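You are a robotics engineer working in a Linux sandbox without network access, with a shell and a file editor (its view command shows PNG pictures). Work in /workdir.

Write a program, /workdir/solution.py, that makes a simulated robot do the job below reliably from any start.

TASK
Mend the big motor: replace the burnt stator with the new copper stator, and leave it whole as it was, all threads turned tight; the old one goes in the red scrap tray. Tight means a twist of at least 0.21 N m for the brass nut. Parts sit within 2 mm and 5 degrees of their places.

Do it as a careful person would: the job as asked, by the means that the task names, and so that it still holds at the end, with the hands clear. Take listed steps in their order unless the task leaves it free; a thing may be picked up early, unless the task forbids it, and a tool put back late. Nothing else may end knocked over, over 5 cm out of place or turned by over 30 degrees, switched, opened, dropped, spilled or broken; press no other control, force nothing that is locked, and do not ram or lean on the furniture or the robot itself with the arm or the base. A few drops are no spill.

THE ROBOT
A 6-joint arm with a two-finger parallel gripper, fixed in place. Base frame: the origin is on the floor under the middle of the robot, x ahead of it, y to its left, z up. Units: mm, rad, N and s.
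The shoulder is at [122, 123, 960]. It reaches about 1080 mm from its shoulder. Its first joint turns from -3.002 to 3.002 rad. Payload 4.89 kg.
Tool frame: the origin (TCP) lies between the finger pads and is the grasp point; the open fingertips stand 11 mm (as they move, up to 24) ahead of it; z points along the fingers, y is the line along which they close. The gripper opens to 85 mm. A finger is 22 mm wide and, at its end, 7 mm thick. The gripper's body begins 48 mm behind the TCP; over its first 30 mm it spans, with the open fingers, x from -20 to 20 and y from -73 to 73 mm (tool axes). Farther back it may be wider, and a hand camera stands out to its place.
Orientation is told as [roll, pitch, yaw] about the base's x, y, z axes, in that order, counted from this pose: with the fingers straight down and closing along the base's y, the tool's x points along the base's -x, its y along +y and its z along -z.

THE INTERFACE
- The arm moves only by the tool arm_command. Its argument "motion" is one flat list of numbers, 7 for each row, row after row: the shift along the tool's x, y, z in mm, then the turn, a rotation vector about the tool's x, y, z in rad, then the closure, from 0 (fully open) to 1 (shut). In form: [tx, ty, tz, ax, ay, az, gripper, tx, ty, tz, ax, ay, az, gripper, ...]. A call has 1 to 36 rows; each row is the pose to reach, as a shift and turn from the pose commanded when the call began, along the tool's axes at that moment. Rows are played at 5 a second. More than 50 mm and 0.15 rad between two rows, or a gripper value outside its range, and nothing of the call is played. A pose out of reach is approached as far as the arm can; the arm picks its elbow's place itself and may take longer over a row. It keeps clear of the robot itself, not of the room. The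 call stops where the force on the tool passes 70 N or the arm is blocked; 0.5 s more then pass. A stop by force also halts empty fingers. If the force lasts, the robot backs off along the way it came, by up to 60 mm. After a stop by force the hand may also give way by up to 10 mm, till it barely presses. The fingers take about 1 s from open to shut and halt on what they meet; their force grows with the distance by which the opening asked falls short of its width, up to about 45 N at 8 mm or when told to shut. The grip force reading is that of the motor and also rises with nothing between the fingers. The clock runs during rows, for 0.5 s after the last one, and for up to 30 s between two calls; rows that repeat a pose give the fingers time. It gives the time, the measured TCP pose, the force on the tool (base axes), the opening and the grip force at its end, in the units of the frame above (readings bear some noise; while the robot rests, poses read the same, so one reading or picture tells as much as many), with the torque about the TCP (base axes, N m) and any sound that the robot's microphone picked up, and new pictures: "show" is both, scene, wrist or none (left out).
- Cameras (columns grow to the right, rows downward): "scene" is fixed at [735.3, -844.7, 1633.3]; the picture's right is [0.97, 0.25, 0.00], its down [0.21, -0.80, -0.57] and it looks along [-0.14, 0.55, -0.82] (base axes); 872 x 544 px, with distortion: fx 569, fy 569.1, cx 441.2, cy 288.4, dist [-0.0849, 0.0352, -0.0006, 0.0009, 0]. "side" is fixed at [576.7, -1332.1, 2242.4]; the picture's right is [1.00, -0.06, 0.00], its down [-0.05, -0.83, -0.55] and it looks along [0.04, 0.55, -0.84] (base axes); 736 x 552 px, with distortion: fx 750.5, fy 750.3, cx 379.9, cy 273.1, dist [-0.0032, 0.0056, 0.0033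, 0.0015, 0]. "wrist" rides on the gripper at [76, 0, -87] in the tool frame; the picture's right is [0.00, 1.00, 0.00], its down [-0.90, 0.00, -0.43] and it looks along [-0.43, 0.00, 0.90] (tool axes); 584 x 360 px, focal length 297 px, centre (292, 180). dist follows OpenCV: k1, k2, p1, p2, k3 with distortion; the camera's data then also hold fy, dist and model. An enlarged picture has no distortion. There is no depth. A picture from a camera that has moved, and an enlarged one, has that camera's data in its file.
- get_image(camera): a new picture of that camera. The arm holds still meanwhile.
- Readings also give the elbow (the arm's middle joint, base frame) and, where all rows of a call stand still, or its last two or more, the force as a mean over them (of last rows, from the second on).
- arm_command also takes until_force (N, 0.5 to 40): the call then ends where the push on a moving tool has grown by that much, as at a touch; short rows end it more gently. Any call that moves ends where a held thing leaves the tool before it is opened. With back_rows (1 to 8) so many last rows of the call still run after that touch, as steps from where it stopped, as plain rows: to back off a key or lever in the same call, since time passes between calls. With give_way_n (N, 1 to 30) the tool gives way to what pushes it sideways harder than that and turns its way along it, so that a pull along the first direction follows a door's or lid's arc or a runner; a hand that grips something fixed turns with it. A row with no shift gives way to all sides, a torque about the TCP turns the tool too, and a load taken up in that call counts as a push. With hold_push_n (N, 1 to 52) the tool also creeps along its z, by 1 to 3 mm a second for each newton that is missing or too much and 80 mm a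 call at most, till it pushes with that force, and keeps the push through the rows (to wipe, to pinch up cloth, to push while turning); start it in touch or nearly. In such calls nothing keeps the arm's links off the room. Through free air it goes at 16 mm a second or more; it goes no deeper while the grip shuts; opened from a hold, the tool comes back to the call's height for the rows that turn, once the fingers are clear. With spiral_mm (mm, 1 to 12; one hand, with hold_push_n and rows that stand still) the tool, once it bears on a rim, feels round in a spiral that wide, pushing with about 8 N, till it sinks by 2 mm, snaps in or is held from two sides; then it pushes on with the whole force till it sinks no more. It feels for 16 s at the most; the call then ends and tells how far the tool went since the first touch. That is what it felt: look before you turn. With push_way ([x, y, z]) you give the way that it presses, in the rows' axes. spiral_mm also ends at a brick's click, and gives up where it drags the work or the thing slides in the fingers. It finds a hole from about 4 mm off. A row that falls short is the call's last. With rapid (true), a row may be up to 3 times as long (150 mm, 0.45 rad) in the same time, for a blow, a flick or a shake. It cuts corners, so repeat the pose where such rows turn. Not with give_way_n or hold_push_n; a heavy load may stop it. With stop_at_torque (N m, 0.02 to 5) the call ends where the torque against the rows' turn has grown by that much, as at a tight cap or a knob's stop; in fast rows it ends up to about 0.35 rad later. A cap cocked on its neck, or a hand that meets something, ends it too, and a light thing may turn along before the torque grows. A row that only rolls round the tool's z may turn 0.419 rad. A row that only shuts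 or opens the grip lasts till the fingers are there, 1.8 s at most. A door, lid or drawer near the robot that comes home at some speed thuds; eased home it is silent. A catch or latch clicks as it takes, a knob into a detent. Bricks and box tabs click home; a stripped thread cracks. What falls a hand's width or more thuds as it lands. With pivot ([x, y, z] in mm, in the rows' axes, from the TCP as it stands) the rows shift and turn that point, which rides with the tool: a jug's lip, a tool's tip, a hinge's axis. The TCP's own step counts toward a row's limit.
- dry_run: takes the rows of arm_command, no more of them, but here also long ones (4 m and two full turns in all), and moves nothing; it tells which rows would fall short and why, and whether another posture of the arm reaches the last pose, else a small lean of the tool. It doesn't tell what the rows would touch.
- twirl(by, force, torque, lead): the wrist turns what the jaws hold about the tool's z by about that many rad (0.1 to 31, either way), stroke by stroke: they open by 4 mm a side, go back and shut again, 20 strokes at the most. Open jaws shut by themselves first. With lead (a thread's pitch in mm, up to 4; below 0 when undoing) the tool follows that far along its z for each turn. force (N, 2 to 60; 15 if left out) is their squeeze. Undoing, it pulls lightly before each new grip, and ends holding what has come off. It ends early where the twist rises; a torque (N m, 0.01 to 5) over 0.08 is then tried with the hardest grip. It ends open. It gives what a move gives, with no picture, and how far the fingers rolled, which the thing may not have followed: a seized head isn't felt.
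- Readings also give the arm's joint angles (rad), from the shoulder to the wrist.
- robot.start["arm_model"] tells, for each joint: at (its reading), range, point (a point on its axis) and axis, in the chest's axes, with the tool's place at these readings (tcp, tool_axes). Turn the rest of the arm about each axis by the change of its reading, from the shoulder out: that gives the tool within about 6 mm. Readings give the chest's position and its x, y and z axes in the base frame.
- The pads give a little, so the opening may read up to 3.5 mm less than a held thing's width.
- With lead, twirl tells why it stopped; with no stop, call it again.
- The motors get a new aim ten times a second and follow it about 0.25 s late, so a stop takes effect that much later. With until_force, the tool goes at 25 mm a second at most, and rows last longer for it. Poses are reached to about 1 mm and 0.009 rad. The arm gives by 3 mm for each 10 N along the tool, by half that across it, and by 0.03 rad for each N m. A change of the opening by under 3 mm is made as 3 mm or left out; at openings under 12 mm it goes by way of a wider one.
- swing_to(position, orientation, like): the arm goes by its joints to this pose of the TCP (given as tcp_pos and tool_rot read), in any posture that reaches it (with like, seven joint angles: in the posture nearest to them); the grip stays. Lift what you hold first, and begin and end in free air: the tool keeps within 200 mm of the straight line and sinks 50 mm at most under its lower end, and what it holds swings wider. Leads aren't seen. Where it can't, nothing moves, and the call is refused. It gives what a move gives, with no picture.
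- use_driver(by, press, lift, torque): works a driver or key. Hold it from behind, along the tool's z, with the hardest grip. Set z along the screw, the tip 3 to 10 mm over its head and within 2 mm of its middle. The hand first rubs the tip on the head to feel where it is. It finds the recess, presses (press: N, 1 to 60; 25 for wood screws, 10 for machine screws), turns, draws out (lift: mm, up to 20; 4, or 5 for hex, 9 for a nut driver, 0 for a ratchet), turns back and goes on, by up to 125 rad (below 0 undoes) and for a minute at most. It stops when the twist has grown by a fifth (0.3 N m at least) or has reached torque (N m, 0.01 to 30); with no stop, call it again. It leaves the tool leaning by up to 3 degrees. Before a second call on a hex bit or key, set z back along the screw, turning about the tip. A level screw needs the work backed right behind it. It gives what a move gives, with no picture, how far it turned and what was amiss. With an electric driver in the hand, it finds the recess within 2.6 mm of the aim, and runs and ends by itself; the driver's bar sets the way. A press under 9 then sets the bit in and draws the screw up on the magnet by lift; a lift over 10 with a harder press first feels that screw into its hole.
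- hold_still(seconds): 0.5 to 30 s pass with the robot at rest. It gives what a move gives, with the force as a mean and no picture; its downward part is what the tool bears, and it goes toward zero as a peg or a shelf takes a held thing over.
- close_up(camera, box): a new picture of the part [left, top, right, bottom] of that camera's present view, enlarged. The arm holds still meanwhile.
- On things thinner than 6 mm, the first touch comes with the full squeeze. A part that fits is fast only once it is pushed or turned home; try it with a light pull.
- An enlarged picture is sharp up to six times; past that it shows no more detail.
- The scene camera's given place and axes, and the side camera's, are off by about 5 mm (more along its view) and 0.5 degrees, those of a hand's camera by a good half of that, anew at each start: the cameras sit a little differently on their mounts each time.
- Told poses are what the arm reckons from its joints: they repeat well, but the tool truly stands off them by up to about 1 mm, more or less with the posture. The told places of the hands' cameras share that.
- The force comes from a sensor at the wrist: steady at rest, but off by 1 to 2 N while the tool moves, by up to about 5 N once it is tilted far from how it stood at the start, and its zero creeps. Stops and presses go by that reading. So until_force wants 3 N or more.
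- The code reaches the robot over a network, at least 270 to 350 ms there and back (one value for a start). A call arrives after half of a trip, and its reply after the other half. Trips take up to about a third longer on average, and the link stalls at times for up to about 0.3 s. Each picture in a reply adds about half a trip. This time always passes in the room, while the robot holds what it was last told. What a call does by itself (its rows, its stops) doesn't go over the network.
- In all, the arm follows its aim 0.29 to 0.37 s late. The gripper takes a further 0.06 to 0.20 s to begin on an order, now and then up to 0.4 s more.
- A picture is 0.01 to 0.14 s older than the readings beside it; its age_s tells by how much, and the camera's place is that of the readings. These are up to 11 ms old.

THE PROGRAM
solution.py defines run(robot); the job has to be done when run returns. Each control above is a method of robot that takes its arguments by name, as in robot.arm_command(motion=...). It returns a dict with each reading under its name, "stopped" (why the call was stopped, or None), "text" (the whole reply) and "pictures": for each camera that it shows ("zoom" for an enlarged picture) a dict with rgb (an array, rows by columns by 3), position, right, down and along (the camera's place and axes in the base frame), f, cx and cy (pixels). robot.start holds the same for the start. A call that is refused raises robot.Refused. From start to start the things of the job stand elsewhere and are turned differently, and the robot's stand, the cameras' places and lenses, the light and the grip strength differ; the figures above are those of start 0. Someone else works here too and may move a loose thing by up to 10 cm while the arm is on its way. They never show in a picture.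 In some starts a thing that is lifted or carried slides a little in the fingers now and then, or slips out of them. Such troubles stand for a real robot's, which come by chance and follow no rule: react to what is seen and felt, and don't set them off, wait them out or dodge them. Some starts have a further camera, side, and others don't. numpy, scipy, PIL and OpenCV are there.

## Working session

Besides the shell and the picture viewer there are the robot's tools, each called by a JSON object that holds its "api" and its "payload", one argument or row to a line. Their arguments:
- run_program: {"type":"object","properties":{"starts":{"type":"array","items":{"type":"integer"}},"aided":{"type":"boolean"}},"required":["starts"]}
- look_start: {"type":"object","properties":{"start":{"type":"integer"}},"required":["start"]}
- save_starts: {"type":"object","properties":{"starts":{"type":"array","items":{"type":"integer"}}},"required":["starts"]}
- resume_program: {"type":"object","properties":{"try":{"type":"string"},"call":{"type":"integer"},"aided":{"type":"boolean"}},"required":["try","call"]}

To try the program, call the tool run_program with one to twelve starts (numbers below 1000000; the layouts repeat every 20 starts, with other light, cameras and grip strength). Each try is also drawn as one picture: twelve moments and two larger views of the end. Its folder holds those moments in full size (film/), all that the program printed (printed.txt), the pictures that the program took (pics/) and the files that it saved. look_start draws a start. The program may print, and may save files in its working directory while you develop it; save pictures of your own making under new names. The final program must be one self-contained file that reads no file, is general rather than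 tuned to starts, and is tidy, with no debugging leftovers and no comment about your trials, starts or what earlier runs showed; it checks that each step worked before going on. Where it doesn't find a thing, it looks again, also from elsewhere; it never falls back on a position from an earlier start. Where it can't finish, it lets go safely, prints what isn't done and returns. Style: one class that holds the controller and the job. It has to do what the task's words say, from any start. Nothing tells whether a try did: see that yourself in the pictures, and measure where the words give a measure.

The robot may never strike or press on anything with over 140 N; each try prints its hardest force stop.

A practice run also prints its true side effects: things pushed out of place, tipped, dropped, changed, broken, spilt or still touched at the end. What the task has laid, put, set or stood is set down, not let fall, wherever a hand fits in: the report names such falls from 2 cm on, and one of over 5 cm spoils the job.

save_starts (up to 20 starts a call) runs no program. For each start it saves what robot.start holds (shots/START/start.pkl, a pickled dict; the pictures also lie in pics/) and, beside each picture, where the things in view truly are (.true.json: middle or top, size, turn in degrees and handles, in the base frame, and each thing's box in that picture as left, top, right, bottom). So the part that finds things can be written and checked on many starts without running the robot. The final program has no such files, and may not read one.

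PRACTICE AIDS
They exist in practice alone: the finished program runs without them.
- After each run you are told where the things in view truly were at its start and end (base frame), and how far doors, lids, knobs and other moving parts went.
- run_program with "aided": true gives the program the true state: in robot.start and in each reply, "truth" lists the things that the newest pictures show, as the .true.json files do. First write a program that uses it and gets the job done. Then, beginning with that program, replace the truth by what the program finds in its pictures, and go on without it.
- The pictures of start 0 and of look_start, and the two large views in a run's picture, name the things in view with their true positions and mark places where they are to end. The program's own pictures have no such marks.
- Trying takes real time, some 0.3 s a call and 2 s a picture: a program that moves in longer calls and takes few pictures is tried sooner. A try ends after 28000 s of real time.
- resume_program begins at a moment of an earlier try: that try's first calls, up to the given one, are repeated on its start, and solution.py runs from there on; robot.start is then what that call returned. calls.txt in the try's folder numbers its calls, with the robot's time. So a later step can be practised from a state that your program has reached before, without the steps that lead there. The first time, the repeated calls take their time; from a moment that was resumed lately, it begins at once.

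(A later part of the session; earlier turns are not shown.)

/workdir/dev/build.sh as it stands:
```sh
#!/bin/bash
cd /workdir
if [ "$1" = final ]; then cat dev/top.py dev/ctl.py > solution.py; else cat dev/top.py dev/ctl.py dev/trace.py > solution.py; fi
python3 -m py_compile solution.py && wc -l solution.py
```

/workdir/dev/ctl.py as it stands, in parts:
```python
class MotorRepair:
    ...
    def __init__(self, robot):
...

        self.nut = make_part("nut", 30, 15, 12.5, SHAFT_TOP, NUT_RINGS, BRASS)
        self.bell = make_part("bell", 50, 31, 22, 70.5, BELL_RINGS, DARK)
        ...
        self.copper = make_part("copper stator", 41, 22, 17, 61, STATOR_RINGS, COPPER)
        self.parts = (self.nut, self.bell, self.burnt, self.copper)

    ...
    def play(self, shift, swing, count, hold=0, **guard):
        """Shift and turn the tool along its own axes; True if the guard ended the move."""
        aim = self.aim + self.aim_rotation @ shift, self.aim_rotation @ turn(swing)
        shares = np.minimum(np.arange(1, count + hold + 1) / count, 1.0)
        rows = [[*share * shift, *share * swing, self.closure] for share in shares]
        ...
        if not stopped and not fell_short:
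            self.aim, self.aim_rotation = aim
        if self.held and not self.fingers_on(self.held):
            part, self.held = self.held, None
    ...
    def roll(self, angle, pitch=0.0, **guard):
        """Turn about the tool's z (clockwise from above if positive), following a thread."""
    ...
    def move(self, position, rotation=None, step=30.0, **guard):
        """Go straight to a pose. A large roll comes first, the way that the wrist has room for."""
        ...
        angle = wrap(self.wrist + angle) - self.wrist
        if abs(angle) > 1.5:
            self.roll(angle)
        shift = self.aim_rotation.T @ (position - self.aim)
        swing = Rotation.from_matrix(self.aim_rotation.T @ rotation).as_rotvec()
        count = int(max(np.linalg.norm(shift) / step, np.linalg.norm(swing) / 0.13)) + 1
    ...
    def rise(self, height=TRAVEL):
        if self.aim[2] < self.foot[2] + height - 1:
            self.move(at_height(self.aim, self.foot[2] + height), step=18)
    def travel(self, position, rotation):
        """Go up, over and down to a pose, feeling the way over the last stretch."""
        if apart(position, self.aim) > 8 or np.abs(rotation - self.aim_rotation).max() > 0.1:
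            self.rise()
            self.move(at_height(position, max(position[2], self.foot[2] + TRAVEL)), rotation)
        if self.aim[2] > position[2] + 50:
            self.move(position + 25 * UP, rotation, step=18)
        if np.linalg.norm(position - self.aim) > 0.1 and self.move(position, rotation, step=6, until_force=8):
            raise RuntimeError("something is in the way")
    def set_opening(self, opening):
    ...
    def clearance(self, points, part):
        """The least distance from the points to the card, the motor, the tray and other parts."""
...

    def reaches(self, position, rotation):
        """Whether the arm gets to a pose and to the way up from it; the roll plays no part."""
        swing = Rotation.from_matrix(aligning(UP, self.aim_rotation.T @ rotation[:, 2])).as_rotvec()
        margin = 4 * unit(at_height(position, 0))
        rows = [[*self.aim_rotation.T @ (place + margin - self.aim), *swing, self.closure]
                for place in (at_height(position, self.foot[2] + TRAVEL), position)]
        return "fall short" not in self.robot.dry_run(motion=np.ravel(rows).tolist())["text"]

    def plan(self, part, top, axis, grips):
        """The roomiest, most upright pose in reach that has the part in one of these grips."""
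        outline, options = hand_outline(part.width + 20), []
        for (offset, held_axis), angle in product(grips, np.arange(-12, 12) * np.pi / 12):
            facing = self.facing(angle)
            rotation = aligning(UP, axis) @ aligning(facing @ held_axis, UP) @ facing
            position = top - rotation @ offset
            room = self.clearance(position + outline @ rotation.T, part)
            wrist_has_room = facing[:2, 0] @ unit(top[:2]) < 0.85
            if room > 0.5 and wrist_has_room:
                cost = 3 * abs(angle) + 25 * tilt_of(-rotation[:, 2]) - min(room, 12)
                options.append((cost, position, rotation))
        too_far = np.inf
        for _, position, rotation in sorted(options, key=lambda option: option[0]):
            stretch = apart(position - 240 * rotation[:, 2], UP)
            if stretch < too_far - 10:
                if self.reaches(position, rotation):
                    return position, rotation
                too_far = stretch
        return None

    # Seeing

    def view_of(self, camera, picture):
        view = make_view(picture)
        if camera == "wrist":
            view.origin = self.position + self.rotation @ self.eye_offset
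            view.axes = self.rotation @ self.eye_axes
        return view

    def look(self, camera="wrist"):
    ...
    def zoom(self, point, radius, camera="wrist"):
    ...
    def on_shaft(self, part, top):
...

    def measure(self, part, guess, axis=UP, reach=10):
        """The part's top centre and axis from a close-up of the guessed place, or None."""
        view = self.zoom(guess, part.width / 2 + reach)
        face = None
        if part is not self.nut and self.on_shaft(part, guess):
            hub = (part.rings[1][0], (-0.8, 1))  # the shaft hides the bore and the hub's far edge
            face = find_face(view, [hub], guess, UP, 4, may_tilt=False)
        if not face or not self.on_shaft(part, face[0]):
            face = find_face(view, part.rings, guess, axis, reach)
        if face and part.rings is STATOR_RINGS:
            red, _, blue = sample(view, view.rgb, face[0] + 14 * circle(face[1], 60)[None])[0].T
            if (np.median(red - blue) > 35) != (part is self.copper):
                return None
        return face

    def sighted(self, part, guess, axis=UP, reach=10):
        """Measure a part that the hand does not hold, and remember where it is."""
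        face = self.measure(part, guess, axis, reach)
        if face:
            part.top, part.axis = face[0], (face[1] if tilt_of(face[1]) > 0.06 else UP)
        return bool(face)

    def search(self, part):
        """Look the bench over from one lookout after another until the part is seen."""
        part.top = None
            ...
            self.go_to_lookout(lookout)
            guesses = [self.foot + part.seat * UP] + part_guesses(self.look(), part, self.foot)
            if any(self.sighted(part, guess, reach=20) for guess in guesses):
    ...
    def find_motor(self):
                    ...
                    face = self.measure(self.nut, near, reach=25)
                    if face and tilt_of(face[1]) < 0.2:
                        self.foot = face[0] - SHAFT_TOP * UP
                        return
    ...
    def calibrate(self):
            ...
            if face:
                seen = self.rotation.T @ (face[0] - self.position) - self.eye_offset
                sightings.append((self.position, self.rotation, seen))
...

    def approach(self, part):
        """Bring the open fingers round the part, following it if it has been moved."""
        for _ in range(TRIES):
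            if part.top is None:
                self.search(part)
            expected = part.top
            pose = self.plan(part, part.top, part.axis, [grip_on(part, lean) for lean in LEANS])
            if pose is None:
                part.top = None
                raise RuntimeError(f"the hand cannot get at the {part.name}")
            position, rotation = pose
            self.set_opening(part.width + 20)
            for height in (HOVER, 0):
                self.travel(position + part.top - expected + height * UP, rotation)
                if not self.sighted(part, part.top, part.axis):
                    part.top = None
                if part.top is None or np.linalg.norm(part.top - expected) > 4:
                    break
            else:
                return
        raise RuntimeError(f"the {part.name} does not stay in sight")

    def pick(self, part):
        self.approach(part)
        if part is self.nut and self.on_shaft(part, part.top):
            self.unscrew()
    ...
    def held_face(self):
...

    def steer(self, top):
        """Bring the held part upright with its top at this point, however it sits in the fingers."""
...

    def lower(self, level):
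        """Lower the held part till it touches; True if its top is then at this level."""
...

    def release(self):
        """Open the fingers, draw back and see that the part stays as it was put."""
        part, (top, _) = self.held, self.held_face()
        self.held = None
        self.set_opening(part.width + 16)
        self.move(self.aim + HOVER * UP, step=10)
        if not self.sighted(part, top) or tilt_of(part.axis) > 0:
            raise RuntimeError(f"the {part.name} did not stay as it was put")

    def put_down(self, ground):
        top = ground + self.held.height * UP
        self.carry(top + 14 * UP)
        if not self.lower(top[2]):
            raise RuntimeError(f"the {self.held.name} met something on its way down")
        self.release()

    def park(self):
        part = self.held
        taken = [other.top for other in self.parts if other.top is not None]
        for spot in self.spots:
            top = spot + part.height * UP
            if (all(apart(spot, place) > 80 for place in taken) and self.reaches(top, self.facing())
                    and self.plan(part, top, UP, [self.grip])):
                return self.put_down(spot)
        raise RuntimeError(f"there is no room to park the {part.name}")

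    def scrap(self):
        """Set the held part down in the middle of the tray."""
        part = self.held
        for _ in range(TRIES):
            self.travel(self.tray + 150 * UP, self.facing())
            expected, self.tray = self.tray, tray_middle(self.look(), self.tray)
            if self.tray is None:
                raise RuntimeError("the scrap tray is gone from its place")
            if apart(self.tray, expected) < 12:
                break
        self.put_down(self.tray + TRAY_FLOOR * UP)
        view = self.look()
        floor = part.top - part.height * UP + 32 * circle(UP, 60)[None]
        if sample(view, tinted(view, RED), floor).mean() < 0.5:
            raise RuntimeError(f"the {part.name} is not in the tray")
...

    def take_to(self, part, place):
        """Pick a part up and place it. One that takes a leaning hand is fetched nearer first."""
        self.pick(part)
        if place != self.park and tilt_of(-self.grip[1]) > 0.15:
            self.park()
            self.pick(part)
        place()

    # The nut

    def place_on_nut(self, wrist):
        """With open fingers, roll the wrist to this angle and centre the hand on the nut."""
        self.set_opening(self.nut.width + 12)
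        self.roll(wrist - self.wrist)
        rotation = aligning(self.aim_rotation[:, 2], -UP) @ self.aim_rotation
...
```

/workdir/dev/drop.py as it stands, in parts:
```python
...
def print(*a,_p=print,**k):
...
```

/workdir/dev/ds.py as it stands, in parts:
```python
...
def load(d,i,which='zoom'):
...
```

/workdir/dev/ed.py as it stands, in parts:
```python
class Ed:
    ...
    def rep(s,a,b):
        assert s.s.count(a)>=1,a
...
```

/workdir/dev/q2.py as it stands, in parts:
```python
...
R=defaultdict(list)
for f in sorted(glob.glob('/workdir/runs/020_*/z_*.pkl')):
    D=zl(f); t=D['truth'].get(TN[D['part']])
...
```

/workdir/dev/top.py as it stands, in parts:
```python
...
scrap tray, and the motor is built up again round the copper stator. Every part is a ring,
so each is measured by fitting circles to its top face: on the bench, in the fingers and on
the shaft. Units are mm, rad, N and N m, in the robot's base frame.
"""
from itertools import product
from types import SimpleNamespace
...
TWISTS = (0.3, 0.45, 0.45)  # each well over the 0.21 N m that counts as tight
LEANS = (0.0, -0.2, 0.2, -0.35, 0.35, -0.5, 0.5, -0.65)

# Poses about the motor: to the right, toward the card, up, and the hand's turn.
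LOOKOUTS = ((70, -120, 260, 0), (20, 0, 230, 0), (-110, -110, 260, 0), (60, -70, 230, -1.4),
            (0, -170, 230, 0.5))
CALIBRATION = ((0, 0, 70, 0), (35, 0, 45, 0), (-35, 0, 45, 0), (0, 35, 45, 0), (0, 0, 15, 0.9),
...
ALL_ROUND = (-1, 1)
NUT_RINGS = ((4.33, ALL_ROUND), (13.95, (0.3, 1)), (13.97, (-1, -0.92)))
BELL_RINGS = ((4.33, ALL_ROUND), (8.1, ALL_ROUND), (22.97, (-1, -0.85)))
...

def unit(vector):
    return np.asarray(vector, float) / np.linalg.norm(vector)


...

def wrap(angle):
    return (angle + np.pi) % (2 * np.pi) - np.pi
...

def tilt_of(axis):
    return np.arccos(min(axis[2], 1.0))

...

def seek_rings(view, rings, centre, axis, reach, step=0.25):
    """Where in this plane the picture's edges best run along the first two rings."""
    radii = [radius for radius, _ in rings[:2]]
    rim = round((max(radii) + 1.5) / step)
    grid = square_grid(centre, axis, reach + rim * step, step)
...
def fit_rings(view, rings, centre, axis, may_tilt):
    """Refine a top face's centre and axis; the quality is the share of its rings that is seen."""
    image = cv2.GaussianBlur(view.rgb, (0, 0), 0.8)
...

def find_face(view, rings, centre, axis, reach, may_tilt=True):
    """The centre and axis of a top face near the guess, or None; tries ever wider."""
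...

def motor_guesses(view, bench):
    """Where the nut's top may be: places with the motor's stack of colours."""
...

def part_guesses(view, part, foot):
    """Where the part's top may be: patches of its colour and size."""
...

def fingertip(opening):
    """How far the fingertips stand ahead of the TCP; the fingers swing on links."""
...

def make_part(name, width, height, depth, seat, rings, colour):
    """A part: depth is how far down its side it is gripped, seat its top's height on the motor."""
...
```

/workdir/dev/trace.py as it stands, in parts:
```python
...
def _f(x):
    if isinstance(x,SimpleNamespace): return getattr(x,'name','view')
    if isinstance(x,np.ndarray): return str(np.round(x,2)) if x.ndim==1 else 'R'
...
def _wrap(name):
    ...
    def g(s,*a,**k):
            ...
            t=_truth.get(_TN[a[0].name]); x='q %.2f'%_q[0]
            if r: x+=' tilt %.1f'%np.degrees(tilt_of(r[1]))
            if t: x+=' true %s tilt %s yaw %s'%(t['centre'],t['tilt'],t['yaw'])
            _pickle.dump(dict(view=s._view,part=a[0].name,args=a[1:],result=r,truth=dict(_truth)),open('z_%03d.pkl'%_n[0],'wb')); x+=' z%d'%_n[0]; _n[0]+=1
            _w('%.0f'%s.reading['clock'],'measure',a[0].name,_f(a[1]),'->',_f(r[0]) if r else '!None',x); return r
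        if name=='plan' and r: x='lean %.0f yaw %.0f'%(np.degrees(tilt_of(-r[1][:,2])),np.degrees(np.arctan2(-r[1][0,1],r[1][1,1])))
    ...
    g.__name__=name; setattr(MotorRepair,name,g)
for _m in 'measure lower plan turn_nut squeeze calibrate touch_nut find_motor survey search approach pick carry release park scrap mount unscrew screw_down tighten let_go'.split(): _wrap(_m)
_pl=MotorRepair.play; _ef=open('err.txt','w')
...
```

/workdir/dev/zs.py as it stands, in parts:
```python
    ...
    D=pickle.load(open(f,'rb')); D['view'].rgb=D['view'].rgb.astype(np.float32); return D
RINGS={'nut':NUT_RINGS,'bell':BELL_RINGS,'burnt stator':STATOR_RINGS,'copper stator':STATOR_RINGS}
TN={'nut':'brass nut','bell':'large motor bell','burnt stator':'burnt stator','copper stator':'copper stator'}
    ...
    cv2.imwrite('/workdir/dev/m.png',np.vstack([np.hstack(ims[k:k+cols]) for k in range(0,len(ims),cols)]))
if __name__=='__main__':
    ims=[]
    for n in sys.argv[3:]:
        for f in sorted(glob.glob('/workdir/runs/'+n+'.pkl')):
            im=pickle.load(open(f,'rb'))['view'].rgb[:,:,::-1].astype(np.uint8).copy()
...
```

View /workdir/dev/m.png

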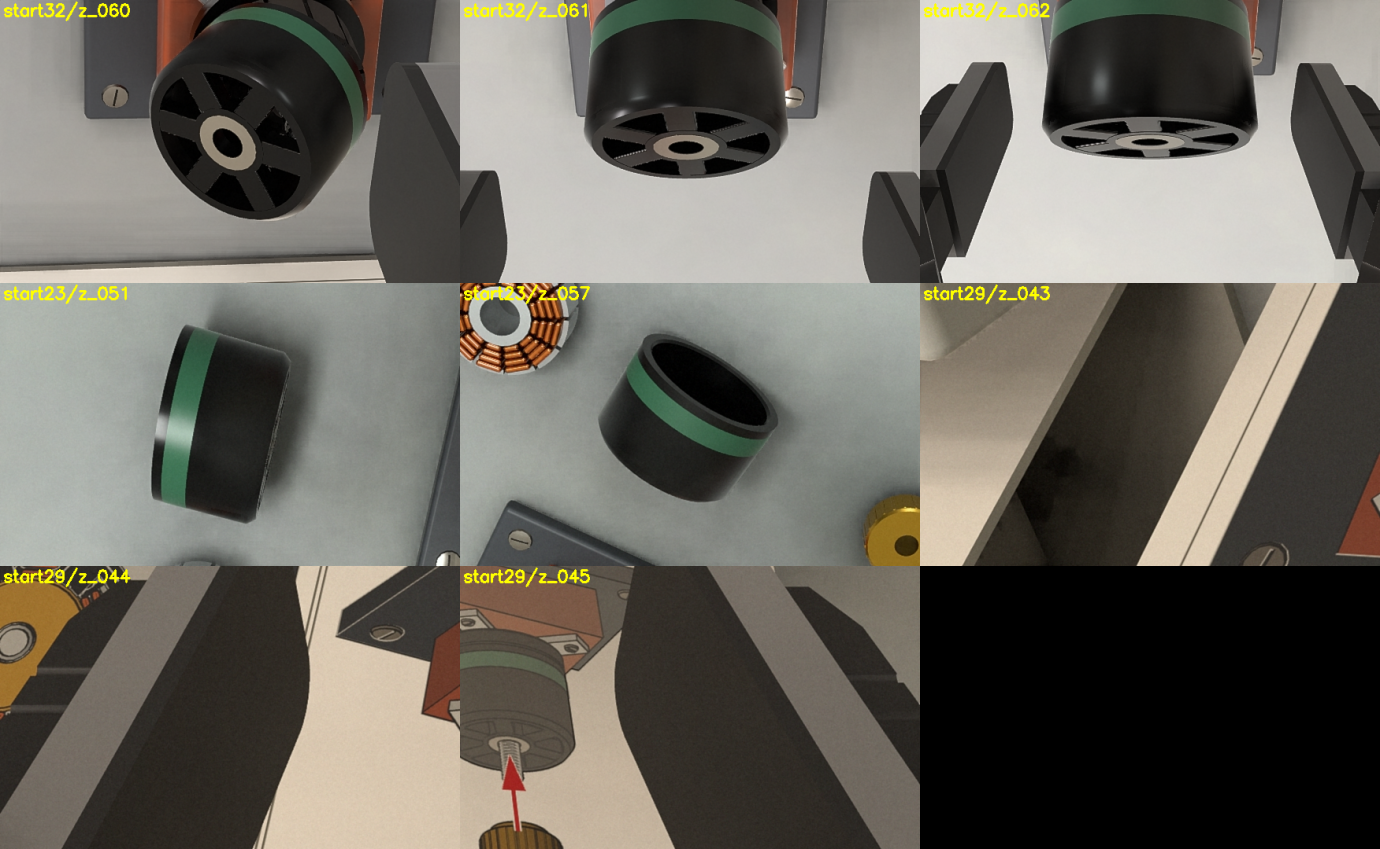

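```bash
cd /workdir && cp dev/top.py dev/top_v1.py && cp dev/ctl.py dev/ctl_v1.py && cat > dev/e1.py <<'E'
import sys; sys.path.insert(0,'/workdir/dev')
from ed import Ed
t=Ed('top.py')
t.rep('''so each is measured by fitting circles to its top face: on the bench, in the fingers and on
the shaft. Units are mm, rad, N and N m, in the robot's base frame.''','''so each is measured by fitting circles to its face: on the bench, in the fingers and on the
shaft. A part that falls is looked for, turned right way up and taken again.
Units are mm, rad, N and N m, in the robot's base frame.''')
t.rep('from itertools import product','from copy import copy\nfrom itertools import product')
t.rep('''LEANS = (0.0, -0.2, 0.2, -0.35, 0.35, -0.5, 0.5, -0.65)
''','''STEEP = 1.0  # a grip with this lean leaves the hand room to tip a part by a quarter turn
LEANS = (0.0, -0.2, 0.2, -0.35, 0.35, -0.5, 0.5, 0.75, STEEP)
''')
t.rep('''            (0, -170, 230, 0.5))''','''            (0, -170, 230, 0.5), (110, -130, 150, 0.9), (-130, -60, 150, -1.6), (0, -10, 150, -3.1))''')
t.between('NUT_RINGS =','\n\ndef unit','''NUT_TOP = ((4.33, ALL_ROUND), (13.95, (0.3, 1)), (13.97, (-1, -0.92)))
NUT_UNDERSIDE = ((4.33, ALL_ROUND), (10.9, ALL_ROUND))
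BELL_TOP = ((4.33, ALL_ROUND), (8.1, ALL_ROUND), (22.97, (-1, -0.85)))
BELL_UNDERSIDE = ((22.0, ALL_ROUND), (25.0, ALL_ROUND))
STATOR_TOP = ((6.23, ALL_ROUND), (9.57, ALL_ROUND))
STATOR_UNDERSIDE = ((7.2, ALL_ROUND), (9.57, ALL_ROUND))
''')
t.rep('''def wrap(angle):''','''def rotvec_of(matrix):
    return Rotation.from_matrix(matrix).as_rotvec()


def wrap(angle):''')
t.rep('''def tilt_of(axis):
    return np.arccos(min(axis[2], 1.0))''','''def tilt_of(axis, reference=UP):
    return np.arccos(np.clip(axis @ reference, -1, 1))''')
t.rep('''"""Refine a top face's centre''','''"""Refine a face's centre''')
t.between('def find_face(','def motor_guesses','''def find_face(view, faces, centre, axis, reach, may_tilt=True):
    """The top or underside that shows near the guess, or None; tries ever wider."""
    rounds = [([0], [axis]), (range(-6, 7), [axis])]
    if may_tilt:
        leaning = [unit(axis + lean * side) for lean in (0.25, 0.55) for side in circle(axis, 8)]
        lying = [side for side in circle(UP, 24) if side @ unit(view.origin - centre) > 0.3]
        rounds += [(range(-4, 5, 2), leaning), (range(-4, 5, 2), lying)]
    for depths, normals in rounds:
        fits = []
        for inverted, rings in zip((False, True), faces):
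            guesses = [seek_rings(view, rings, centre + 0.015 * depth * (centre - view.origin), normal, reach)
                       for depth, normal in product(depths, normals)]
            for _, middle, normal in sorted(guesses, key=lambda guess: -guess[0])[:4]:
                fits.append((*fit_rings(view, rings, middle, normal, may_tilt), inverted))
        quality, middle, normal, inverted = max(fits, key=lambda fit: fit[0], default=(0,) * 4)
        if quality > 0.62:
            return SimpleNamespace(centre=middle, axis=normal, inverted=inverted, view=view)
    return None


def pattern_turn(face, folds, frame):
    """How far the teeth or spokes of an upright face are turned from the frame's first axis."""
    angles = np.arange(240) * 2 * np.pi / 240
    outward = np.column_stack([np.cos(angles), np.sin(angles)]) @ frame[:, :2].T
    image = cv2.GaussianBlur(np.log(face.view.rgb.mean(2) + 8), (0, 0), 1.0)
    grey = sample(face.view, image, face.centre + np.linspace(12, 18, 12)[:, None, None] * outward)
    gaps = np.minimum(np.abs(np.roll(grey, 1, 1) - np.roll(grey, -1, 1)), 0.2).mean(0)
    return np.angle(-gaps @ np.exp(1j * folds * angles)) / folds


''')
t.between('def part_guesses(','def fingertip','''def part_guesses(view, part, foot, card):
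    """Where the part's top may be: patches of its colour and size in front of the card."""
    grid = square_grid(foot + part.height * UP, UP, 400, 2.0)
    mask, radius = sample(view, tinted(view, part.colour), grid), part.width / 2
    score = band_share(mask, 0.4 * radius, 0.9 * radius, 2.0) - band_share(mask, 1.5 * radius, 2 * radius, 2.0)
    line, inward = card
    return best_places(grid, score * ((line - grid) @ inward > 0), 0.15, part.width, 5)


''')
t.s=t.s[:t.s.index('def make_part(')]+'''def resting(part, ground, axis):
    """The centre of a part's face when it stands or lies on this spot with the face that way."""
    middle = part.height * axis[2] + part.width * np.hypot(*axis[:2])
    return ground + (middle * UP + part.height * axis) / 2


def make_part(name, width, height, depth, seat, folds, faces, colour):
    """A part. It is gripped down to depth, has folds teeth or spokes and sits with its top at seat.

    Its top and axis are those of the face last seen, which is the underside while it is inverted.
    """
    return SimpleNamespace(name=name, width=width, height=height, depth=depth, seat=seat, folds=folds,
                           faces=faces, colour=colour, top=None, axis=UP, inverted=False)
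'''
t.save()

c=Ed('ctl.py')
c.between('        self.nut = make_part','        self.parts =','''        stator = (41, 22, 17, 61, 12, (STATOR_TOP, STATOR_UNDERSIDE))
        self.nut = make_part("nut", 30, 15, 12.5, SHAFT_TOP, 0, (NUT_TOP, NUT_UNDERSIDE), BRASS)
        self.bell = make_part("bell", 50, 31, 22, 70.5, 6, (BELL_TOP, BELL_UNDERSIDE), DARK)
        self.burnt = make_part("burnt stator", *stator, DARK)
        self.copper = make_part("copper stator", *stator, COPPER)
''')
c.rep('''        aim = self.aim + self.aim_rotation @ shift, self.aim_rotation @ turn(swing)
''','''        aim, aim_rotation = self.aim + self.aim_rotation @ shift, self.aim_rotation @ turn(swing)
''')
c.rep('''            self.aim, self.aim_rotation = aim
''','''            # Readings scatter about the commanded pose, so each corrects it only by a share.
            self.aim = aim + 0.3 * (self.position - aim)
            self.aim_rotation = turn(0.3 * rotvec_of(self.rotation @ aim_rotation.T)) @ aim_rotation
''')
c.rep('if abs(angle) > 1.5:','if abs(angle) > 0.4:')
c.rep('swing = Rotation.from_matrix(self.aim_rotation.T @ rotation).as_rotvec()','swing = rotvec_of(self.aim_rotation.T @ rotation)')
c.rep('self.foot[2] + height - 1:','self.foot[2] + height - 3:')
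c.rep('''            self.rise()
            self.move(at_height(position, max(position[2], self.foot[2] + TRAVEL)), rotation)
''','''            height = TRAVEL + 25 * max(tilt_of(-rotation[:, 2]), tilt_of(-self.aim_rotation[:, 2]))
            self.rise(height)
            self.move(at_height(position, max(position[2], self.foot[2] + height)), rotation, step=48)
''')
c.rep('''if np.linalg.norm(position - self.aim) > 0.1 and self.move''','''if np.linalg.norm(position - self.aim) > 0.5 and self.move''')
c.between('    def reaches(','    # Seeing','''    def reaches(self, position, rotation):
        """Whether the arm gets to a pose and to the way up from it; the roll plays no part."""
        unwind = -self.wrist * UP
        swing = rotvec_of(aligning(UP, self.aim_rotation.T @ rotation[:, 2]) @ turn(unwind))
        margin = 4 * unit(at_height(position, 0))
        rows = [[0, 0, 0, *unwind, self.closure]]
        rows += [[*self.aim_rotation.T @ (place + margin - self.aim), *swing, self.closure]
                 for place in (at_height(position, self.foot[2] + TRAVEL), position)]
        return "fall short" not in self.robot.dry_run(motion=np.ravel(rows).tolist())["text"]

    def plan(self, part, top, axis, grips):
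        """The roomiest, most upright pose in reach that has the part in one of these grips."""
        outline, options = hand_outline(part.width + 20), []
        right, back, _ = self.frame.T
        angles = wrap(np.arctan2(axis @ back, axis @ right) + np.arange(24) * np.pi / 12)
        for (offset, held_axis), angle in product(grips, angles):
            facing = self.facing(angle)
            rotation = aligning(UP, axis) @ aligning(facing @ held_axis, UP) @ facing
            position = top - rotation @ offset
            camera_side, _, fingers = rotation.T
            hand = position + outline @ rotation.T
            room = self.clearance(hand, part)
            wrist_has_room = camera_side @ unit(np.cross(np.cross(top, UP), fingers)) < 0.85
            if room > 0.5 and hand[:, 2].min() > self.foot[2] + 0.5 and wrist_has_room:
                poor_view = max(-held_axis[0], 0)
                cost = 3 * abs(angle) + 25 * tilt_of(-fingers) - 15 * fingers @ back + 30 * poor_view
                options.append((cost - min(room, 12), position, rotation))
        too_far = np.inf
        for _, position, rotation in sorted(options, key=lambda option: option[0]):
            stretch = apart(position - 240 * rotation[:, 2], UP)
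            if stretch < too_far - 10:
                if self.reaches(position, rotation):
                    return position, rotation
                too_far = stretch
        return None

''')
c.between('    def measure(','    def search(','''    def measure(self, part, guess, axis=UP, reach=10):
        """The face of the part that shows in a close-up of the guessed place, or None."""
        view = self.zoom(guess, part.width / 2 + reach)
        face = None
        if part is not self.nut and self.on_shaft(part, guess):
            hub = (part.faces[0][1][0], (-0.8, 1))  # the shaft hides the bore and the hub's far edge
            face = find_face(view, [[hub]], guess, UP, 4, may_tilt=False)
        if not face or not self.on_shaft(part, face.centre):
            face = find_face(view, part.faces, guess, axis, reach)
        if face and (part is self.copper or part is self.burnt):
            red, _, blue = sample(view, view.rgb, face.centre + 14 * circle(face.axis, 60)[None])[0].T
            if (np.median(red - blue) > 35) != (part is self.copper):
                return None
        return face

    def sighted(self, part, guess, axis=UP, reach=10):
        """Measure a part that the hand does not hold, and remember how it lies."""
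        face = self.measure(part, guess, axis, reach)
        if face:
            part.top, part.inverted = face.centre, face.inverted
            part.axis = face.axis if tilt_of(face.axis) > 0.06 else UP
        return bool(face)

''')
c.rep('part_guesses(self.look(), part, self.foot)','part_guesses(self.look(), part, self.foot, self.card)')
c.rep('''if face and tilt_of(face[1]) < 0.2:
                        self.foot = face[0] - SHAFT_TOP * UP''','''if face and tilt_of(face.axis) < 0.2:
                        self.foot = face.centre - SHAFT_TOP * UP''')
c.rep('(face[0] - self.position) - self.eye_offset','(face.centre - self.position) - self.eye_offset')
c.between('    def approach(','    def pick(','''    def approach(self, part):
        """Bring the open fingers round the part, following it if it has been moved."""
        for _ in range(TRIES):
            if part.top is None:
                self.search(part)
            was = copy(part)
            pose = (part.inverted and self.plan(part, part.top, part.axis, [grip_on(part, STEEP)])
                    or self.plan(part, part.top, part.axis, [grip_on(part, lean) for lean in LEANS]))
            if pose is None:
                part.top = None
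                raise RuntimeError(f"the hand cannot get at the {part.name}")
            position, rotation = pose
            self.set_opening(part.width + 20)
            for height in (HOVER, 0):
                self.travel(position + part.top - was.top + height * UP, rotation)
                if not self.sighted(part, part.top, part.axis):
                    part.top = None
                if (part.top is None or np.linalg.norm(part.top - was.top) > 4
                        or tilt_of(part.axis, was.axis) > 0.15 or part.inverted != was.inverted):
                    break
            else:
                return
        raise RuntimeError(f"the {part.name} does not stay in sight")

''')
c.between('    def steer(','    def lower(','''    def steer(self, top, axis):
        """Bring the held part's face to this place, however it sits in the fingers.

        Over the motor, its teeth or spokes are also lined up with the plate.
        """
        part = self.held
        for _ in range(TRIES):
            face = self.measure(part, *self.held_face())
            if face is None:
                raise RuntimeError(f"the {part.name} does not show in the fingers")
            self.grip = (self.rotation.T @ (face.centre - self.position), self.rotation.T @ face.axis)
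            held_axis, rotation, skew = self.aim_rotation @ self.grip[1], self.aim_rotation, 0.0
            if tilt_of(held_axis, axis) > 0.02:
                rotation = aligning(held_axis, axis) @ rotation
            if part.folds and apart(top, self.foot) < 1:
                skew = pattern_turn(face, part.folds, self.frame)
                rotation = turn(-skew * UP) @ rotation
            self.move(top - rotation @ self.grip[0], rotation, step=5)
            if max(tilt_of(held_axis, axis), abs(skew)) < 0.05 and apart(face.centre, top) < 2.5:
                return
        raise RuntimeError(f"the {part.name} does not line up")

    def carry(self, top, axis=UP):
        pose = self.plan(self.held, top, axis, [self.grip])
        if pose is None:
            raise RuntimeError(f"there is no room to put the {self.held.name}")
        self.travel(*pose)
        self.steer(top, axis)

''')
c.between('    def release(','    def scrap(','''    def release(self):
        """Open the fingers, draw back and see that the part stays as it was put."""
        part, (top, axis) = self.held, self.held_face()
        self.held = None
        self.set_opening(part.width + 16)
        self.move(self.aim + HOVER * UP, step=10)
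        if not self.sighted(part, top, axis) or tilt_of(part.axis, axis) > 0.12:
            raise RuntimeError(f"the {part.name} did not stay as it was put")

    def put_down(self, ground, axis=UP):
        top = resting(self.held, ground, axis)
        self.carry(top + 14 * UP, axis)
        if not self.lower(top[2]):
            raise RuntimeError(f"the {self.held.name} met something on its way down")
        self.release()

    def free_spots(self):
        taken = [part.top for part in self.parts if part.top is not None]
        return [spot for spot in self.spots if all(apart(spot, place) > 80 for place in taken)]

    def park(self):
        part = self.held
        for spot in self.free_spots():
            top = resting(part, spot, UP)
            if self.reaches(top, self.facing()) and self.plan(part, top, UP, [self.grip]):
                return self.put_down(spot)
        raise RuntimeError(f"there is no room to park the {part.name}")

    def lay_down(self):
        """Lay an inverted part on its rim, where the hand can get at its top from the other side."""
        part, back = self.held, self.frame[:, 1]
        for spot, axis in product(self.free_spots(), (back, -back)):
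            if (self.plan(part, resting(part, spot, axis), axis, [self.grip])
                    and self.plan(part, resting(part, spot, -axis), -axis, [grip_on(part, STEEP)])):
                self.put_down(spot, axis)
                part.top, part.axis, part.inverted = part.top - part.height * part.axis, -part.axis, False
                return
        raise RuntimeError(f"there is no room to turn the {part.name} over")

''')
c.between('    def take_to(','    # The nut','''    def take_to(self, part, place):
        """Pick a part up and place it. One that is awkward to grip is first stood on the bench."""
        for _ in range(TRIES):
            self.pick(part)
            lean = tilt_of(-self.grip[1])
            if part.inverted and lean > STEEP - 0.15:
                self.lay_down()
            elif part.inverted or lean > 0.15 and place != self.park:
                self.park()
            else:
                return place()
        raise RuntimeError(f"the {part.name} cannot be gripped upright")

''')
c.save()
tr=Ed('trace.py')
tr.rep("if isinstance(x,SimpleNamespace): return getattr(x,'name','view')","if isinstance(x,SimpleNamespace): return getattr(x,'name','view')")
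tr.rep("x+=' tilt %.1f'%np.degrees(tilt_of(r[1]))","x+=' tilt %.1f%s'%(np.degrees(tilt_of(r.axis)),' INV'*r.inverted)")
tr.rep("args=a[1:],result=r,","args=a[1:],kw=k,result=r and (r.centre,r.axis,r.inverted),")
tr.rep("_f(r[0]) if r else '!None'","_f(r.centre) if r else '!None'")
tr.rep("release park scrap","release park lay_down scrap")
tr.save()
z=Ed('zs.py')
z.rep("RINGS={'nut':NUT_RINGS,'bell':BELL_RINGS,'burnt stator':STATOR_RINGS,'copper stator':STATOR_RINGS}","RINGS={'nut':(NUT_TOP,NUT_UNDERSIDE),'bell':(BELL_TOP,BELL_UNDERSIDE),'burnt stator':(STATOR_TOP,STATOR_UNDERSIDE),'copper stator':(STATOR_TOP,STATOR_UNDERSIDE)}")
z.save()
E
python3 dev/e1.py && dev/build.sh && nproc && cat > dev/q4.py <<'E'
import sys; sys.path.insert(0,'/workdir/dev')
from zs import *
import top as T, time
from multiprocessing import Pool
cv2.setNumThreads(1)
def one(f):
    D=zl(f); t=D['truth'].get(TN[D['part']]); a=D['args']; v=D['view']
    if not t: return None
    c=np.array(t['centre']); guess=a[0]; axis=a[1] if len(a)>1 else UP
    near=np.linalg.norm(guess-c)<45; far=np.linalg.norm(guess-v.origin)>230
    if near and D['part']!='nut' and 785<c[2]<800 and t['tilt']<5: return None
    qs={}
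    fr=T.fit_rings
    def spy(view,rings,*b):
        r=fr(view,rings,*b); k=RINGS[D['part']].index(rings); qs[k]=max(qs.get(k,0),r[0]); return r
    T.fit_rings=spy; t0=time.process_time()
    face=T.find_face(v,RINGS[D['part']],guess,axis,20 if far else 10); T.fit_rings=fr
    dt=time.process_time()-t0
    ok=face and np.linalg.norm(face.centre-face.axis*H[D['part']]/2-c)
    return f[14:-4],D['part'],near,far,t['tilt'],qs,face and (face.inverted,np.degrees(tilt_of(face.axis)),ok),dt
if __name__=='__main__':
    fs=sorted(sum([glob.glob('/workdir/runs/'+p+'/z_*.pkl') for p in sys.argv[1:]],[]))
    with Pool() as P: R=[r for r in P.map(one,fs,4) if r]
    pickle.dump(R,open('/workdir/dev/q4.pkl','wb')); print(len(R))
E
time OMP_NUM_THREADS=1 OPENBLAS_NUM_THREADS=1 timeout 550 python3 dev/q4.py '021_start2*' '021_start30' '021_start31' '021_start34'
```

```text
1036 solution.py
2
real	9m10.011s
user	0m0.511s
sys	0m0.096s
```

```bash
cd /workdir && pkill -f q4.py; python3 - <<'E'
import sys; sys.path.insert(0,'/workdir/dev')
from ed import Ed
e=Ed('q4.py')
e.rep("    qs={}\n","    if not near and hash(f[-7:-4])%12: return None\n    if near and t['tilt']>5 and int(f[-7:-4])>95 and 'start31' not in f and 'start34' not in f: return None\n    qs={}\n")
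e.save()
E
cat > dev/q5.py <<'E'
import pickle,numpy as np
R=pickle.load(open('/workdir/dev/q4.pkl','rb'))
up=[r for r in R if r[2] and r[4]<5]
for p in ('nut','bell','burnt stator','copper stator'):
    x=[r for r in up if r[1]==p]
    if x: print(p,len(x),'top q min %.2f'%min(r[5][0] for r in x),'under q max %.2f'%max(r[5].get(1,0) for r in x),'time med %.2f'%np.median([r[7] for r in x]),'bad',[(r[0],r[6]) for r in x if not r[6] or r[6][0]][:4])
for r in R:
    if r[2] and r[4]>=5: print(r[0],r[1],'far' if r[3] else 'near',r[4],{k:round(float(v),2) for k,v in r[5].items()},r[6] and (r[6][0],int(r[6][1]),round(float(r[6][2]),1)),'%.1fs'%r[7])
no=[r for r in R if not r[2]]
print('absent',len(no),'found',[(r[0],r[1],r[6]) for r in no if r[6]],'max q',sorted(round(float(max(r[5].values())),2) for r in no)[-8:],'time',np.median([r[7] for r in no]))
E
time OMP_NUM_THREADS=1 OPENBLAS_NUM_THREADS=1 timeout 550 python3 dev/q4.py '021_start2*' '021_start30' '021_start31' '021_start34' && python3 dev/q5.py
```

```text
262
nut 128 top q min 0.47 under q max 0.67 time med 0.05 bad [('021_start28/z_009', (True, np.float64(1.561610390363392), np.float64(6.882472183173828)))]
bell 17 top q min 0.79 under q max 0.35 time med 0.07 bad []
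burnt stator 11 top q min 0.86 under q max 0.57 time med 0.04 bad []
copper stator 27 top q min 0.83 under q max 0.54 time med 0.04 bad []
021_start23/z_030 bell far 90 {0: 0.22, 1: 0.22} None 4.7s
021_start23/z_044 bell far 90 {0: 0.21, 1: 0.26} None 5.2s
021_start23/z_051 bell far 90 {0: 0.28, 1: 0.26} None 4.2s
021_start23/z_057 bell far 90 {0: 0.26, 1: 0.24} None 5.5s
021_start24/z_057 bell far 180 {0: 0.44, 1: 0.74} (True, 0, 1.7) 0.1s
021_start24/z_071 bell far 180 {0: 0.44, 1: 0.85} (True, 0, 1.7) 0.1s
021_start24/z_080 bell far 180 {0: 0.48, 1: 0.91} (True, 0, 1.6) 0.1s
021_start24/z_085 bell far 180 {0: 0.34, 1: 0.8} (True, 0, 1.0) 0.1s
021_start25/z_025 nut far 180 {0: 0.67, 1: 0.71} (True, 1, 1.6) 0.1s
021_start25/z_026 nut near 180 {0: 0.7, 1: 0.94} (True, 0, 0.9) 0.0s
021_start25/z_027 nut near 180 {0: 0.73, 1: 0.98} (True, 0, 0.7) 0.0s
021_start25/z_028 nut near 180 {0: 0.72, 1: 0.93} (True, 0, 0.6) 0.0s
021_start25/z_029 nut near 180 {0: 0.74, 1: 0.91} (True, 0, 0.2) 0.0s
021_start25/z_037 bell far 180 {0: 0.45, 1: 0.78} (True, 0, 1.7) 0.1s
021_start25/z_051 bell far 180 {0: 0.46, 1: 0.85} (True, 0, 1.4) 0.1s
021_start25/z_065 bell far 180 {0: 0.42, 1: 0.79} (True, 0, 1.0) 0.1s
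021_start29/z_037 burnt stator far 164 {0: 0.5, 1: 0.68} (True, 15, 2.3) 2.3s
021_start29/z_042 burnt stator far 164 {0: 0.56, 1: 0.75} (True, 16, 1.4) 2.2s
021_start29/z_049 burnt stator far 164 {0: 0.59, 1: 0.72} (True, 16, 2.1) 2.2s
021_start29/z_059 burnt stator far 164 {0: 0.33, 1: 0.31} None 2.9s
021_start29/z_063 burnt stator far 164 {0: 0.51, 1: 0.68} (True, 15, 1.6) 2.2s
021_start30/z_039 copper stator far 180 {0: 0.56, 1: 0.83} (True, 0, 1.7) 0.1s
021_start30/z_042 copper stator far 180 {0: 0.35, 1: 0.31} None 3.1s
021_start30/z_045 copper stator far 180 {0: 0.55, 1: 0.91} (True, 0, 3.1) 0.1s
021_start30/z_048 copper stator far 180 {0: 0.53, 1: 0.62} (True, 0, 2.5) 0.5s
021_start30/z_051 copper stator far 180 {0: 0.55, 1: 0.92} (True, 0, 1.9) 0.1s
021_start31/z_025 nut far 180 {0: 0.63, 1: 0.93} (True, 0, 2.6) 0.1s
021_start31/z_026 nut near 180 {0: 0.71, 1: 0.97} (True, 0, 0.8) 0.0s
021_start31/z_027 nut near 180 {0: 0.7, 1: 0.97} (True, 0, 0.7) 0.0s
021_start31/z_028 nut near 180 {0: 0.71, 1: 0.85} (True, 0, 0.2) 0.0s
021_start31/z_029 nut near 180 {0: 0.69, 1: 0.85} (True, 0, 0.4) 0.0s
021_start31/z_030 nut near 180 {0: 0.68, 1: 0.94} (True, 0, 0.6) 0.0s
021_start31/z_088 bell far 90 {0: 0.26, 1: 0.19} None 6.0s
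021_start31/z_097 bell far 90 {0: 0.29, 1: 0.19} None 5.7s
021_start31/z_102 bell far 90 {0: 0.22, 1: 0.24} None 5.9s
021_start34/z_067 copper stator far 180 {0: 0.94, 1: 0.98} (True, 0, 3.1) 0.0s
021_start34/z_068 copper stator near 180 {0: 0.54, 1: 0.93} (True, 0, 1.2) 0.0s
021_start34/z_071 copper stator far 180 {0: 0.91, 1: 0.96} (True, 1, 3.3) 0.1s
021_start34/z_072 copper stator near 180 {0: 0.55, 1: 0.96} (True, 0, 0.7) 0.0s
021_start34/z_075 copper stator far 180 {0: 0.92, 1: 0.97} (True, 0, 3.3) 0.0s
021_start34/z_076 copper stator near 180 {0: 0.58, 1: 0.96} (True, 0, 1.2) 0.0s
021_start34/z_079 copper stator far 180 {0: 0.92, 1: 0.93} (True, 0, 3.3) 0.1s
021_start34/z_080 copper stator near 180 {0: 0.57, 1: 0.96} (True, 0, 1.0) 0.0s
021_start34/z_083 copper stator far 180 {0: 0.91, 1: 0.97} (True, 1, 3.6) 0.1s
021_start34/z_084 copper stator near 180 {0: 0.55, 1: 0.96} (True, 0, 1.1) 0.0s
021_start34/z_088 copper stator far 180 {0: 0.88, 1: 0.94} (True, 0, 3.2) 0.1s
021_start34/z_089 copper stator near 180 {0: 0.57, 1: 0.96} (True, 0, 0.9) 0.0s
021_start34/z_092 copper stator far 180 {0: 0.92, 1: 0.97} (True, 0, 3.2) 0.1s
021_start34/z_093 copper stator near 180 {0: 0.56, 1: 0.95} (True, 0, 0.9) 0.0s
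021_start34/z_096 copper stator far 180 {0: 0.93, 1: 0.98} (True, 1, 3.2) 0.1s
021_start34/z_097 copper stator near 180 {0: 0.57, 1: 0.97} (True, 0, 1.0) 0.0s
021_start34/z_100 copper stator far 180 {0: 0.89, 1: 0.97} (True, 1, 3.3) 0.0s
021_start34/z_101 copper stator near 180 {0: 0.54, 1: 0.96} (True, 0, 0.8) 0.0s
021_start34/z_104 copper stator far 180 {0: 0.94, 1: 0.93} (False, 1, 3.0) 0.1s
021_start34/z_105 copper stator near 180 {0: 0.59, 1: 0.97} (True, 0, 1.0) 0.0s
021_start34/z_109 copper stator far 180 {0: 0.91, 1: 0.96} (True, 0, 3.4) 0.1s
021_start34/z_110 copper stator near 180 {0: 0.57, 1: 0.96} (True, 0, 1.2) 0.0s
021_start34/z_113 copper stator far 180 {0: 0.88, 1: 0.95} (True, 0, 3.8) 0.1s
021_start34/z_114 copper stator near 180 {0: 0.57, 1: 0.99} (True, 0, 0.8) 0.0s
021_start34/z_117 copper stator far 180 {0: 0.93, 1: 0.96} (True, 0, 3.5) 0.1s
021_start34/z_118 copper stator near 180 {0: 0.58, 1: 0.97} (True, 0, 1.2) 0.0s
021_start34/z_121 copper stator far 180 {0: 0.93, 1: 0.96} (True, 0, 4.1) 0.1s
021_start34/z_122 copper stator near 180 {0: 0.55, 1: 0.94} (True, 0, 1.1) 0.0s
021_start34/z_125 copper stator far 180 {0: 0.91, 1: 0.96} (True, 1, 3.7) 0.1s
021_start34/z_126 copper stator near 180 {0: 0.54, 1: 0.94} (True, 0, 0.9) 0.0s
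021_start34/z_130 copper stator far 180 {0: 0.88, 1: 0.97} (True, 1, 3.9) 0.1s
021_start34/z_131 copper stator near 180 {0: 0.57, 1: 0.93} (True, 0, 1.0) 0.0s
021_start34/z_134 copper stator far 180 {0: 0.91, 1: 0.96} (True, 1, 3.4) 0.1s
021_start34/z_135 copper stator near 180 {0: 0.56, 1: 0.93} (True, 0, 1.1) 0.0s
021_start34/z_138 copper stator far 180 {0: 0.94, 1: 0.97} (True, 1, 4.0) 0.1s
021_start34/z_139 copper stator near 180 {0: 0.59, 1: 0.98} (True, 0, 0.9) 0.0s
021_start34/z_142 copper stator far 180 {0: 0.9, 1: 0.96} (True, 0, 3.0) 0.0s
021_start34/z_143 copper stator near 180 {0: 0.57, 1: 0.94} (True, 0, 1.2) 0.0s
021_start34/z_146 copper stator far 180 {0: 0.87, 1: 0.96} (True, 0, 3.4) 0.0s
021_start34/z_147 copper stator near 180 {0: 0.57, 1: 0.93} (True, 0, 1.0) 0.0s
absent 4 found [] max q [0.26, 0.29, 0.3, 0.32] time 4.658029418500003
real	0m46.465s
user	1m23.078s
sys	0m8.522s
```

```bash
cd /workdir && cat > dev/e2.py <<'E'
import sys; sys.path.insert(0,'/workdir/dev')
from ed import Ed
t=Ed('top.py')
t.rep('''def seek_rings(view, rings, centre, axis, reach, step=0.25):
    """Where in this plane the picture's edges best run along the first two rings."""
    radii = [radius for radius, _ in rings[:2]]
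''','''def seek_rings(view, rings, centre, axis, reach):
    """Where in this plane the picture's edges best run along the first two rings."""
    radii = [radius for radius, _ in rings[:2]]
    step = max(0.25, radii[0] / 40)
''')
t.between('def find_face(','def pattern_turn','''def likely_poses(view, part, centre, axis):
    """Centres and normals that the part's face may have, in rounds: as guessed, leaning, lying."""
    deeper = 0.015 * (centre - view.origin)
    leaning = [unit(axis + lean * side) for lean in (0.25, 0.55) for side in circle(axis, 8)]
    lying = [side for side in circle(UP, 64) if side @ unit(deeper) < -0.3]
    return [[(centre, axis)],
            [(centre + depth * deeper, axis) for depth in range(-6, 7)],
            [(centre + depth * deeper, normal) for depth, normal in product(range(-4, 5, 2), leaning)],
            [(centre + depth * deeper + (normal - axis * (axis @ normal)) * part.height / 2, normal)
             for depth, normal in product((-2, 0, 2), lying)]]


def find_face(view, faces, rounds, reach, may_tilt=True):
    """The top or underside that shows near one of the poses, or None."""
    fits = [(0.0, None, None, None)]
    for number, poses in enumerate(rounds):
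        for inverted, rings in zip((False, True), faces):
            guesses = sorted((seek_rings(view, rings, *pose, reach) for pose in poses), key=lambda guess: -guess[0])
            fits += [(*fit_rings(view, rings, *pose, may_tilt), inverted) for _, *pose in guesses[:4]]
        quality, centre, axis, inverted = max(fits, key=lambda fit: fit[0])
        if quality > (0.62 if number else 0.8):
            return SimpleNamespace(centre=centre, axis=axis, inverted=inverted, view=view)
    return None


''')
t.save()
c=Ed('ctl.py')
c.rep('''            face = find_face(view, [[hub]], guess, UP, 4, may_tilt=False)''','''            face = find_face(view, [[hub]], likely_poses(view, part, guess, UP)[:2], 4, may_tilt=False)''')
c.rep('''face = find_face(view, part.faces, guess, axis, reach)''','''face = find_face(view, part.faces, likely_poses(view, part, guess, axis), reach)''')
c.save()
e=Ed('q4.py')
e.rep("T.find_face(v,RINGS[D['part']],guess,axis,20 if far else 10)","T.find_face(v,RINGS[D['part']],likely_poses(v,SimpleNamespace(height=H[D['part']]),guess,axis),20 if far else 10)")
e.save()
e=Ed('q5.py')
e.rep("if r[2] and r[4]>=5:","if r[2] and r[4]>=5 and (r[4]<175 or not r[6] or not r[6][0]):")
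e.save()
E
python3 dev/e2.py && dev/build.sh; time OMP_NUM_THREADS=1 OPENBLAS_NUM_THREADS=1 timeout 550 python3 dev/q4.py '021_start2*' '021_start30' '021_start31' '021_start34' && python3 dev/q5.py;  python3 dev/zs.py 4 380 '021_start23/z_030' '021_start23/z_044' '021_start31/z_088' '021_start31/z_097' '021_start31/z_102' '021_start28/z_009' '021_start30/z_042' '021_start29/z_059'
```

```text
1042 solution.py
269
nut 128 top q min 0.47 under q max 0.67 time med 0.05 bad [('021_start28/z_009', (True, np.float64(1.561610390363392), np.float64(6.882472183173828)))]
bell 17 top q min 0.83 under q max 0.45 time med 0.05 bad []
burnt stator 11 top q min 0.86 under q max 0.57 time med 0.04 bad []
copper stator 27 top q min 0.83 under q max 0.54 time med 0.04 bad []
021_start23/z_030 bell far 90 {0: 0.22, 1: 0.22} None 2.1s
021_start23/z_044 bell far 90 {0: 0.26, 1: 0.23} None 2.3s
021_start23/z_051 bell far 90 {0: 0.28, 1: 0.23} None 1.8s
021_start23/z_057 bell far 90 {0: 0.26, 1: 0.32} None 2.4s
021_start29/z_037 burnt stator far 164 {0: 0.5, 1: 0.68} (True, 15, 2.3) 2.3s
021_start29/z_042 burnt stator far 164 {0: 0.56, 1: 0.75} (True, 16, 1.4) 2.3s
021_start29/z_049 burnt stator far 164 {0: 0.59, 1: 0.72} (True, 16, 2.1) 2.2s
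021_start29/z_059 burnt stator far 164 {0: 0.33, 1: 0.31} None 3.0s
021_start29/z_063 burnt stator far 164 {0: 0.51, 1: 0.68} (True, 15, 1.6) 2.3s
021_start30/z_042 copper stator far 180 {0: 0.35, 1: 0.31} None 3.9s
021_start31/z_088 bell far 90 {0: 0.28, 1: 0.2} None 2.8s
021_start31/z_097 bell far 90 {0: 0.37, 1: 0.21} None 2.8s
021_start31/z_102 bell far 90 {0: 0.24, 1: 0.24} None 2.6s
021_start34/z_104 copper stator far 180 {0: 0.94, 1: 0.93} (False, 1, 3.0) 0.1s
absent 11 found [] max q [0.28, 0.28, 0.3, 0.32, 0.39, 0.42, 0.43, 0.45] time 2.784369579
real	0m44.727s
user	1m20.616s
sys	0m6.607s
```

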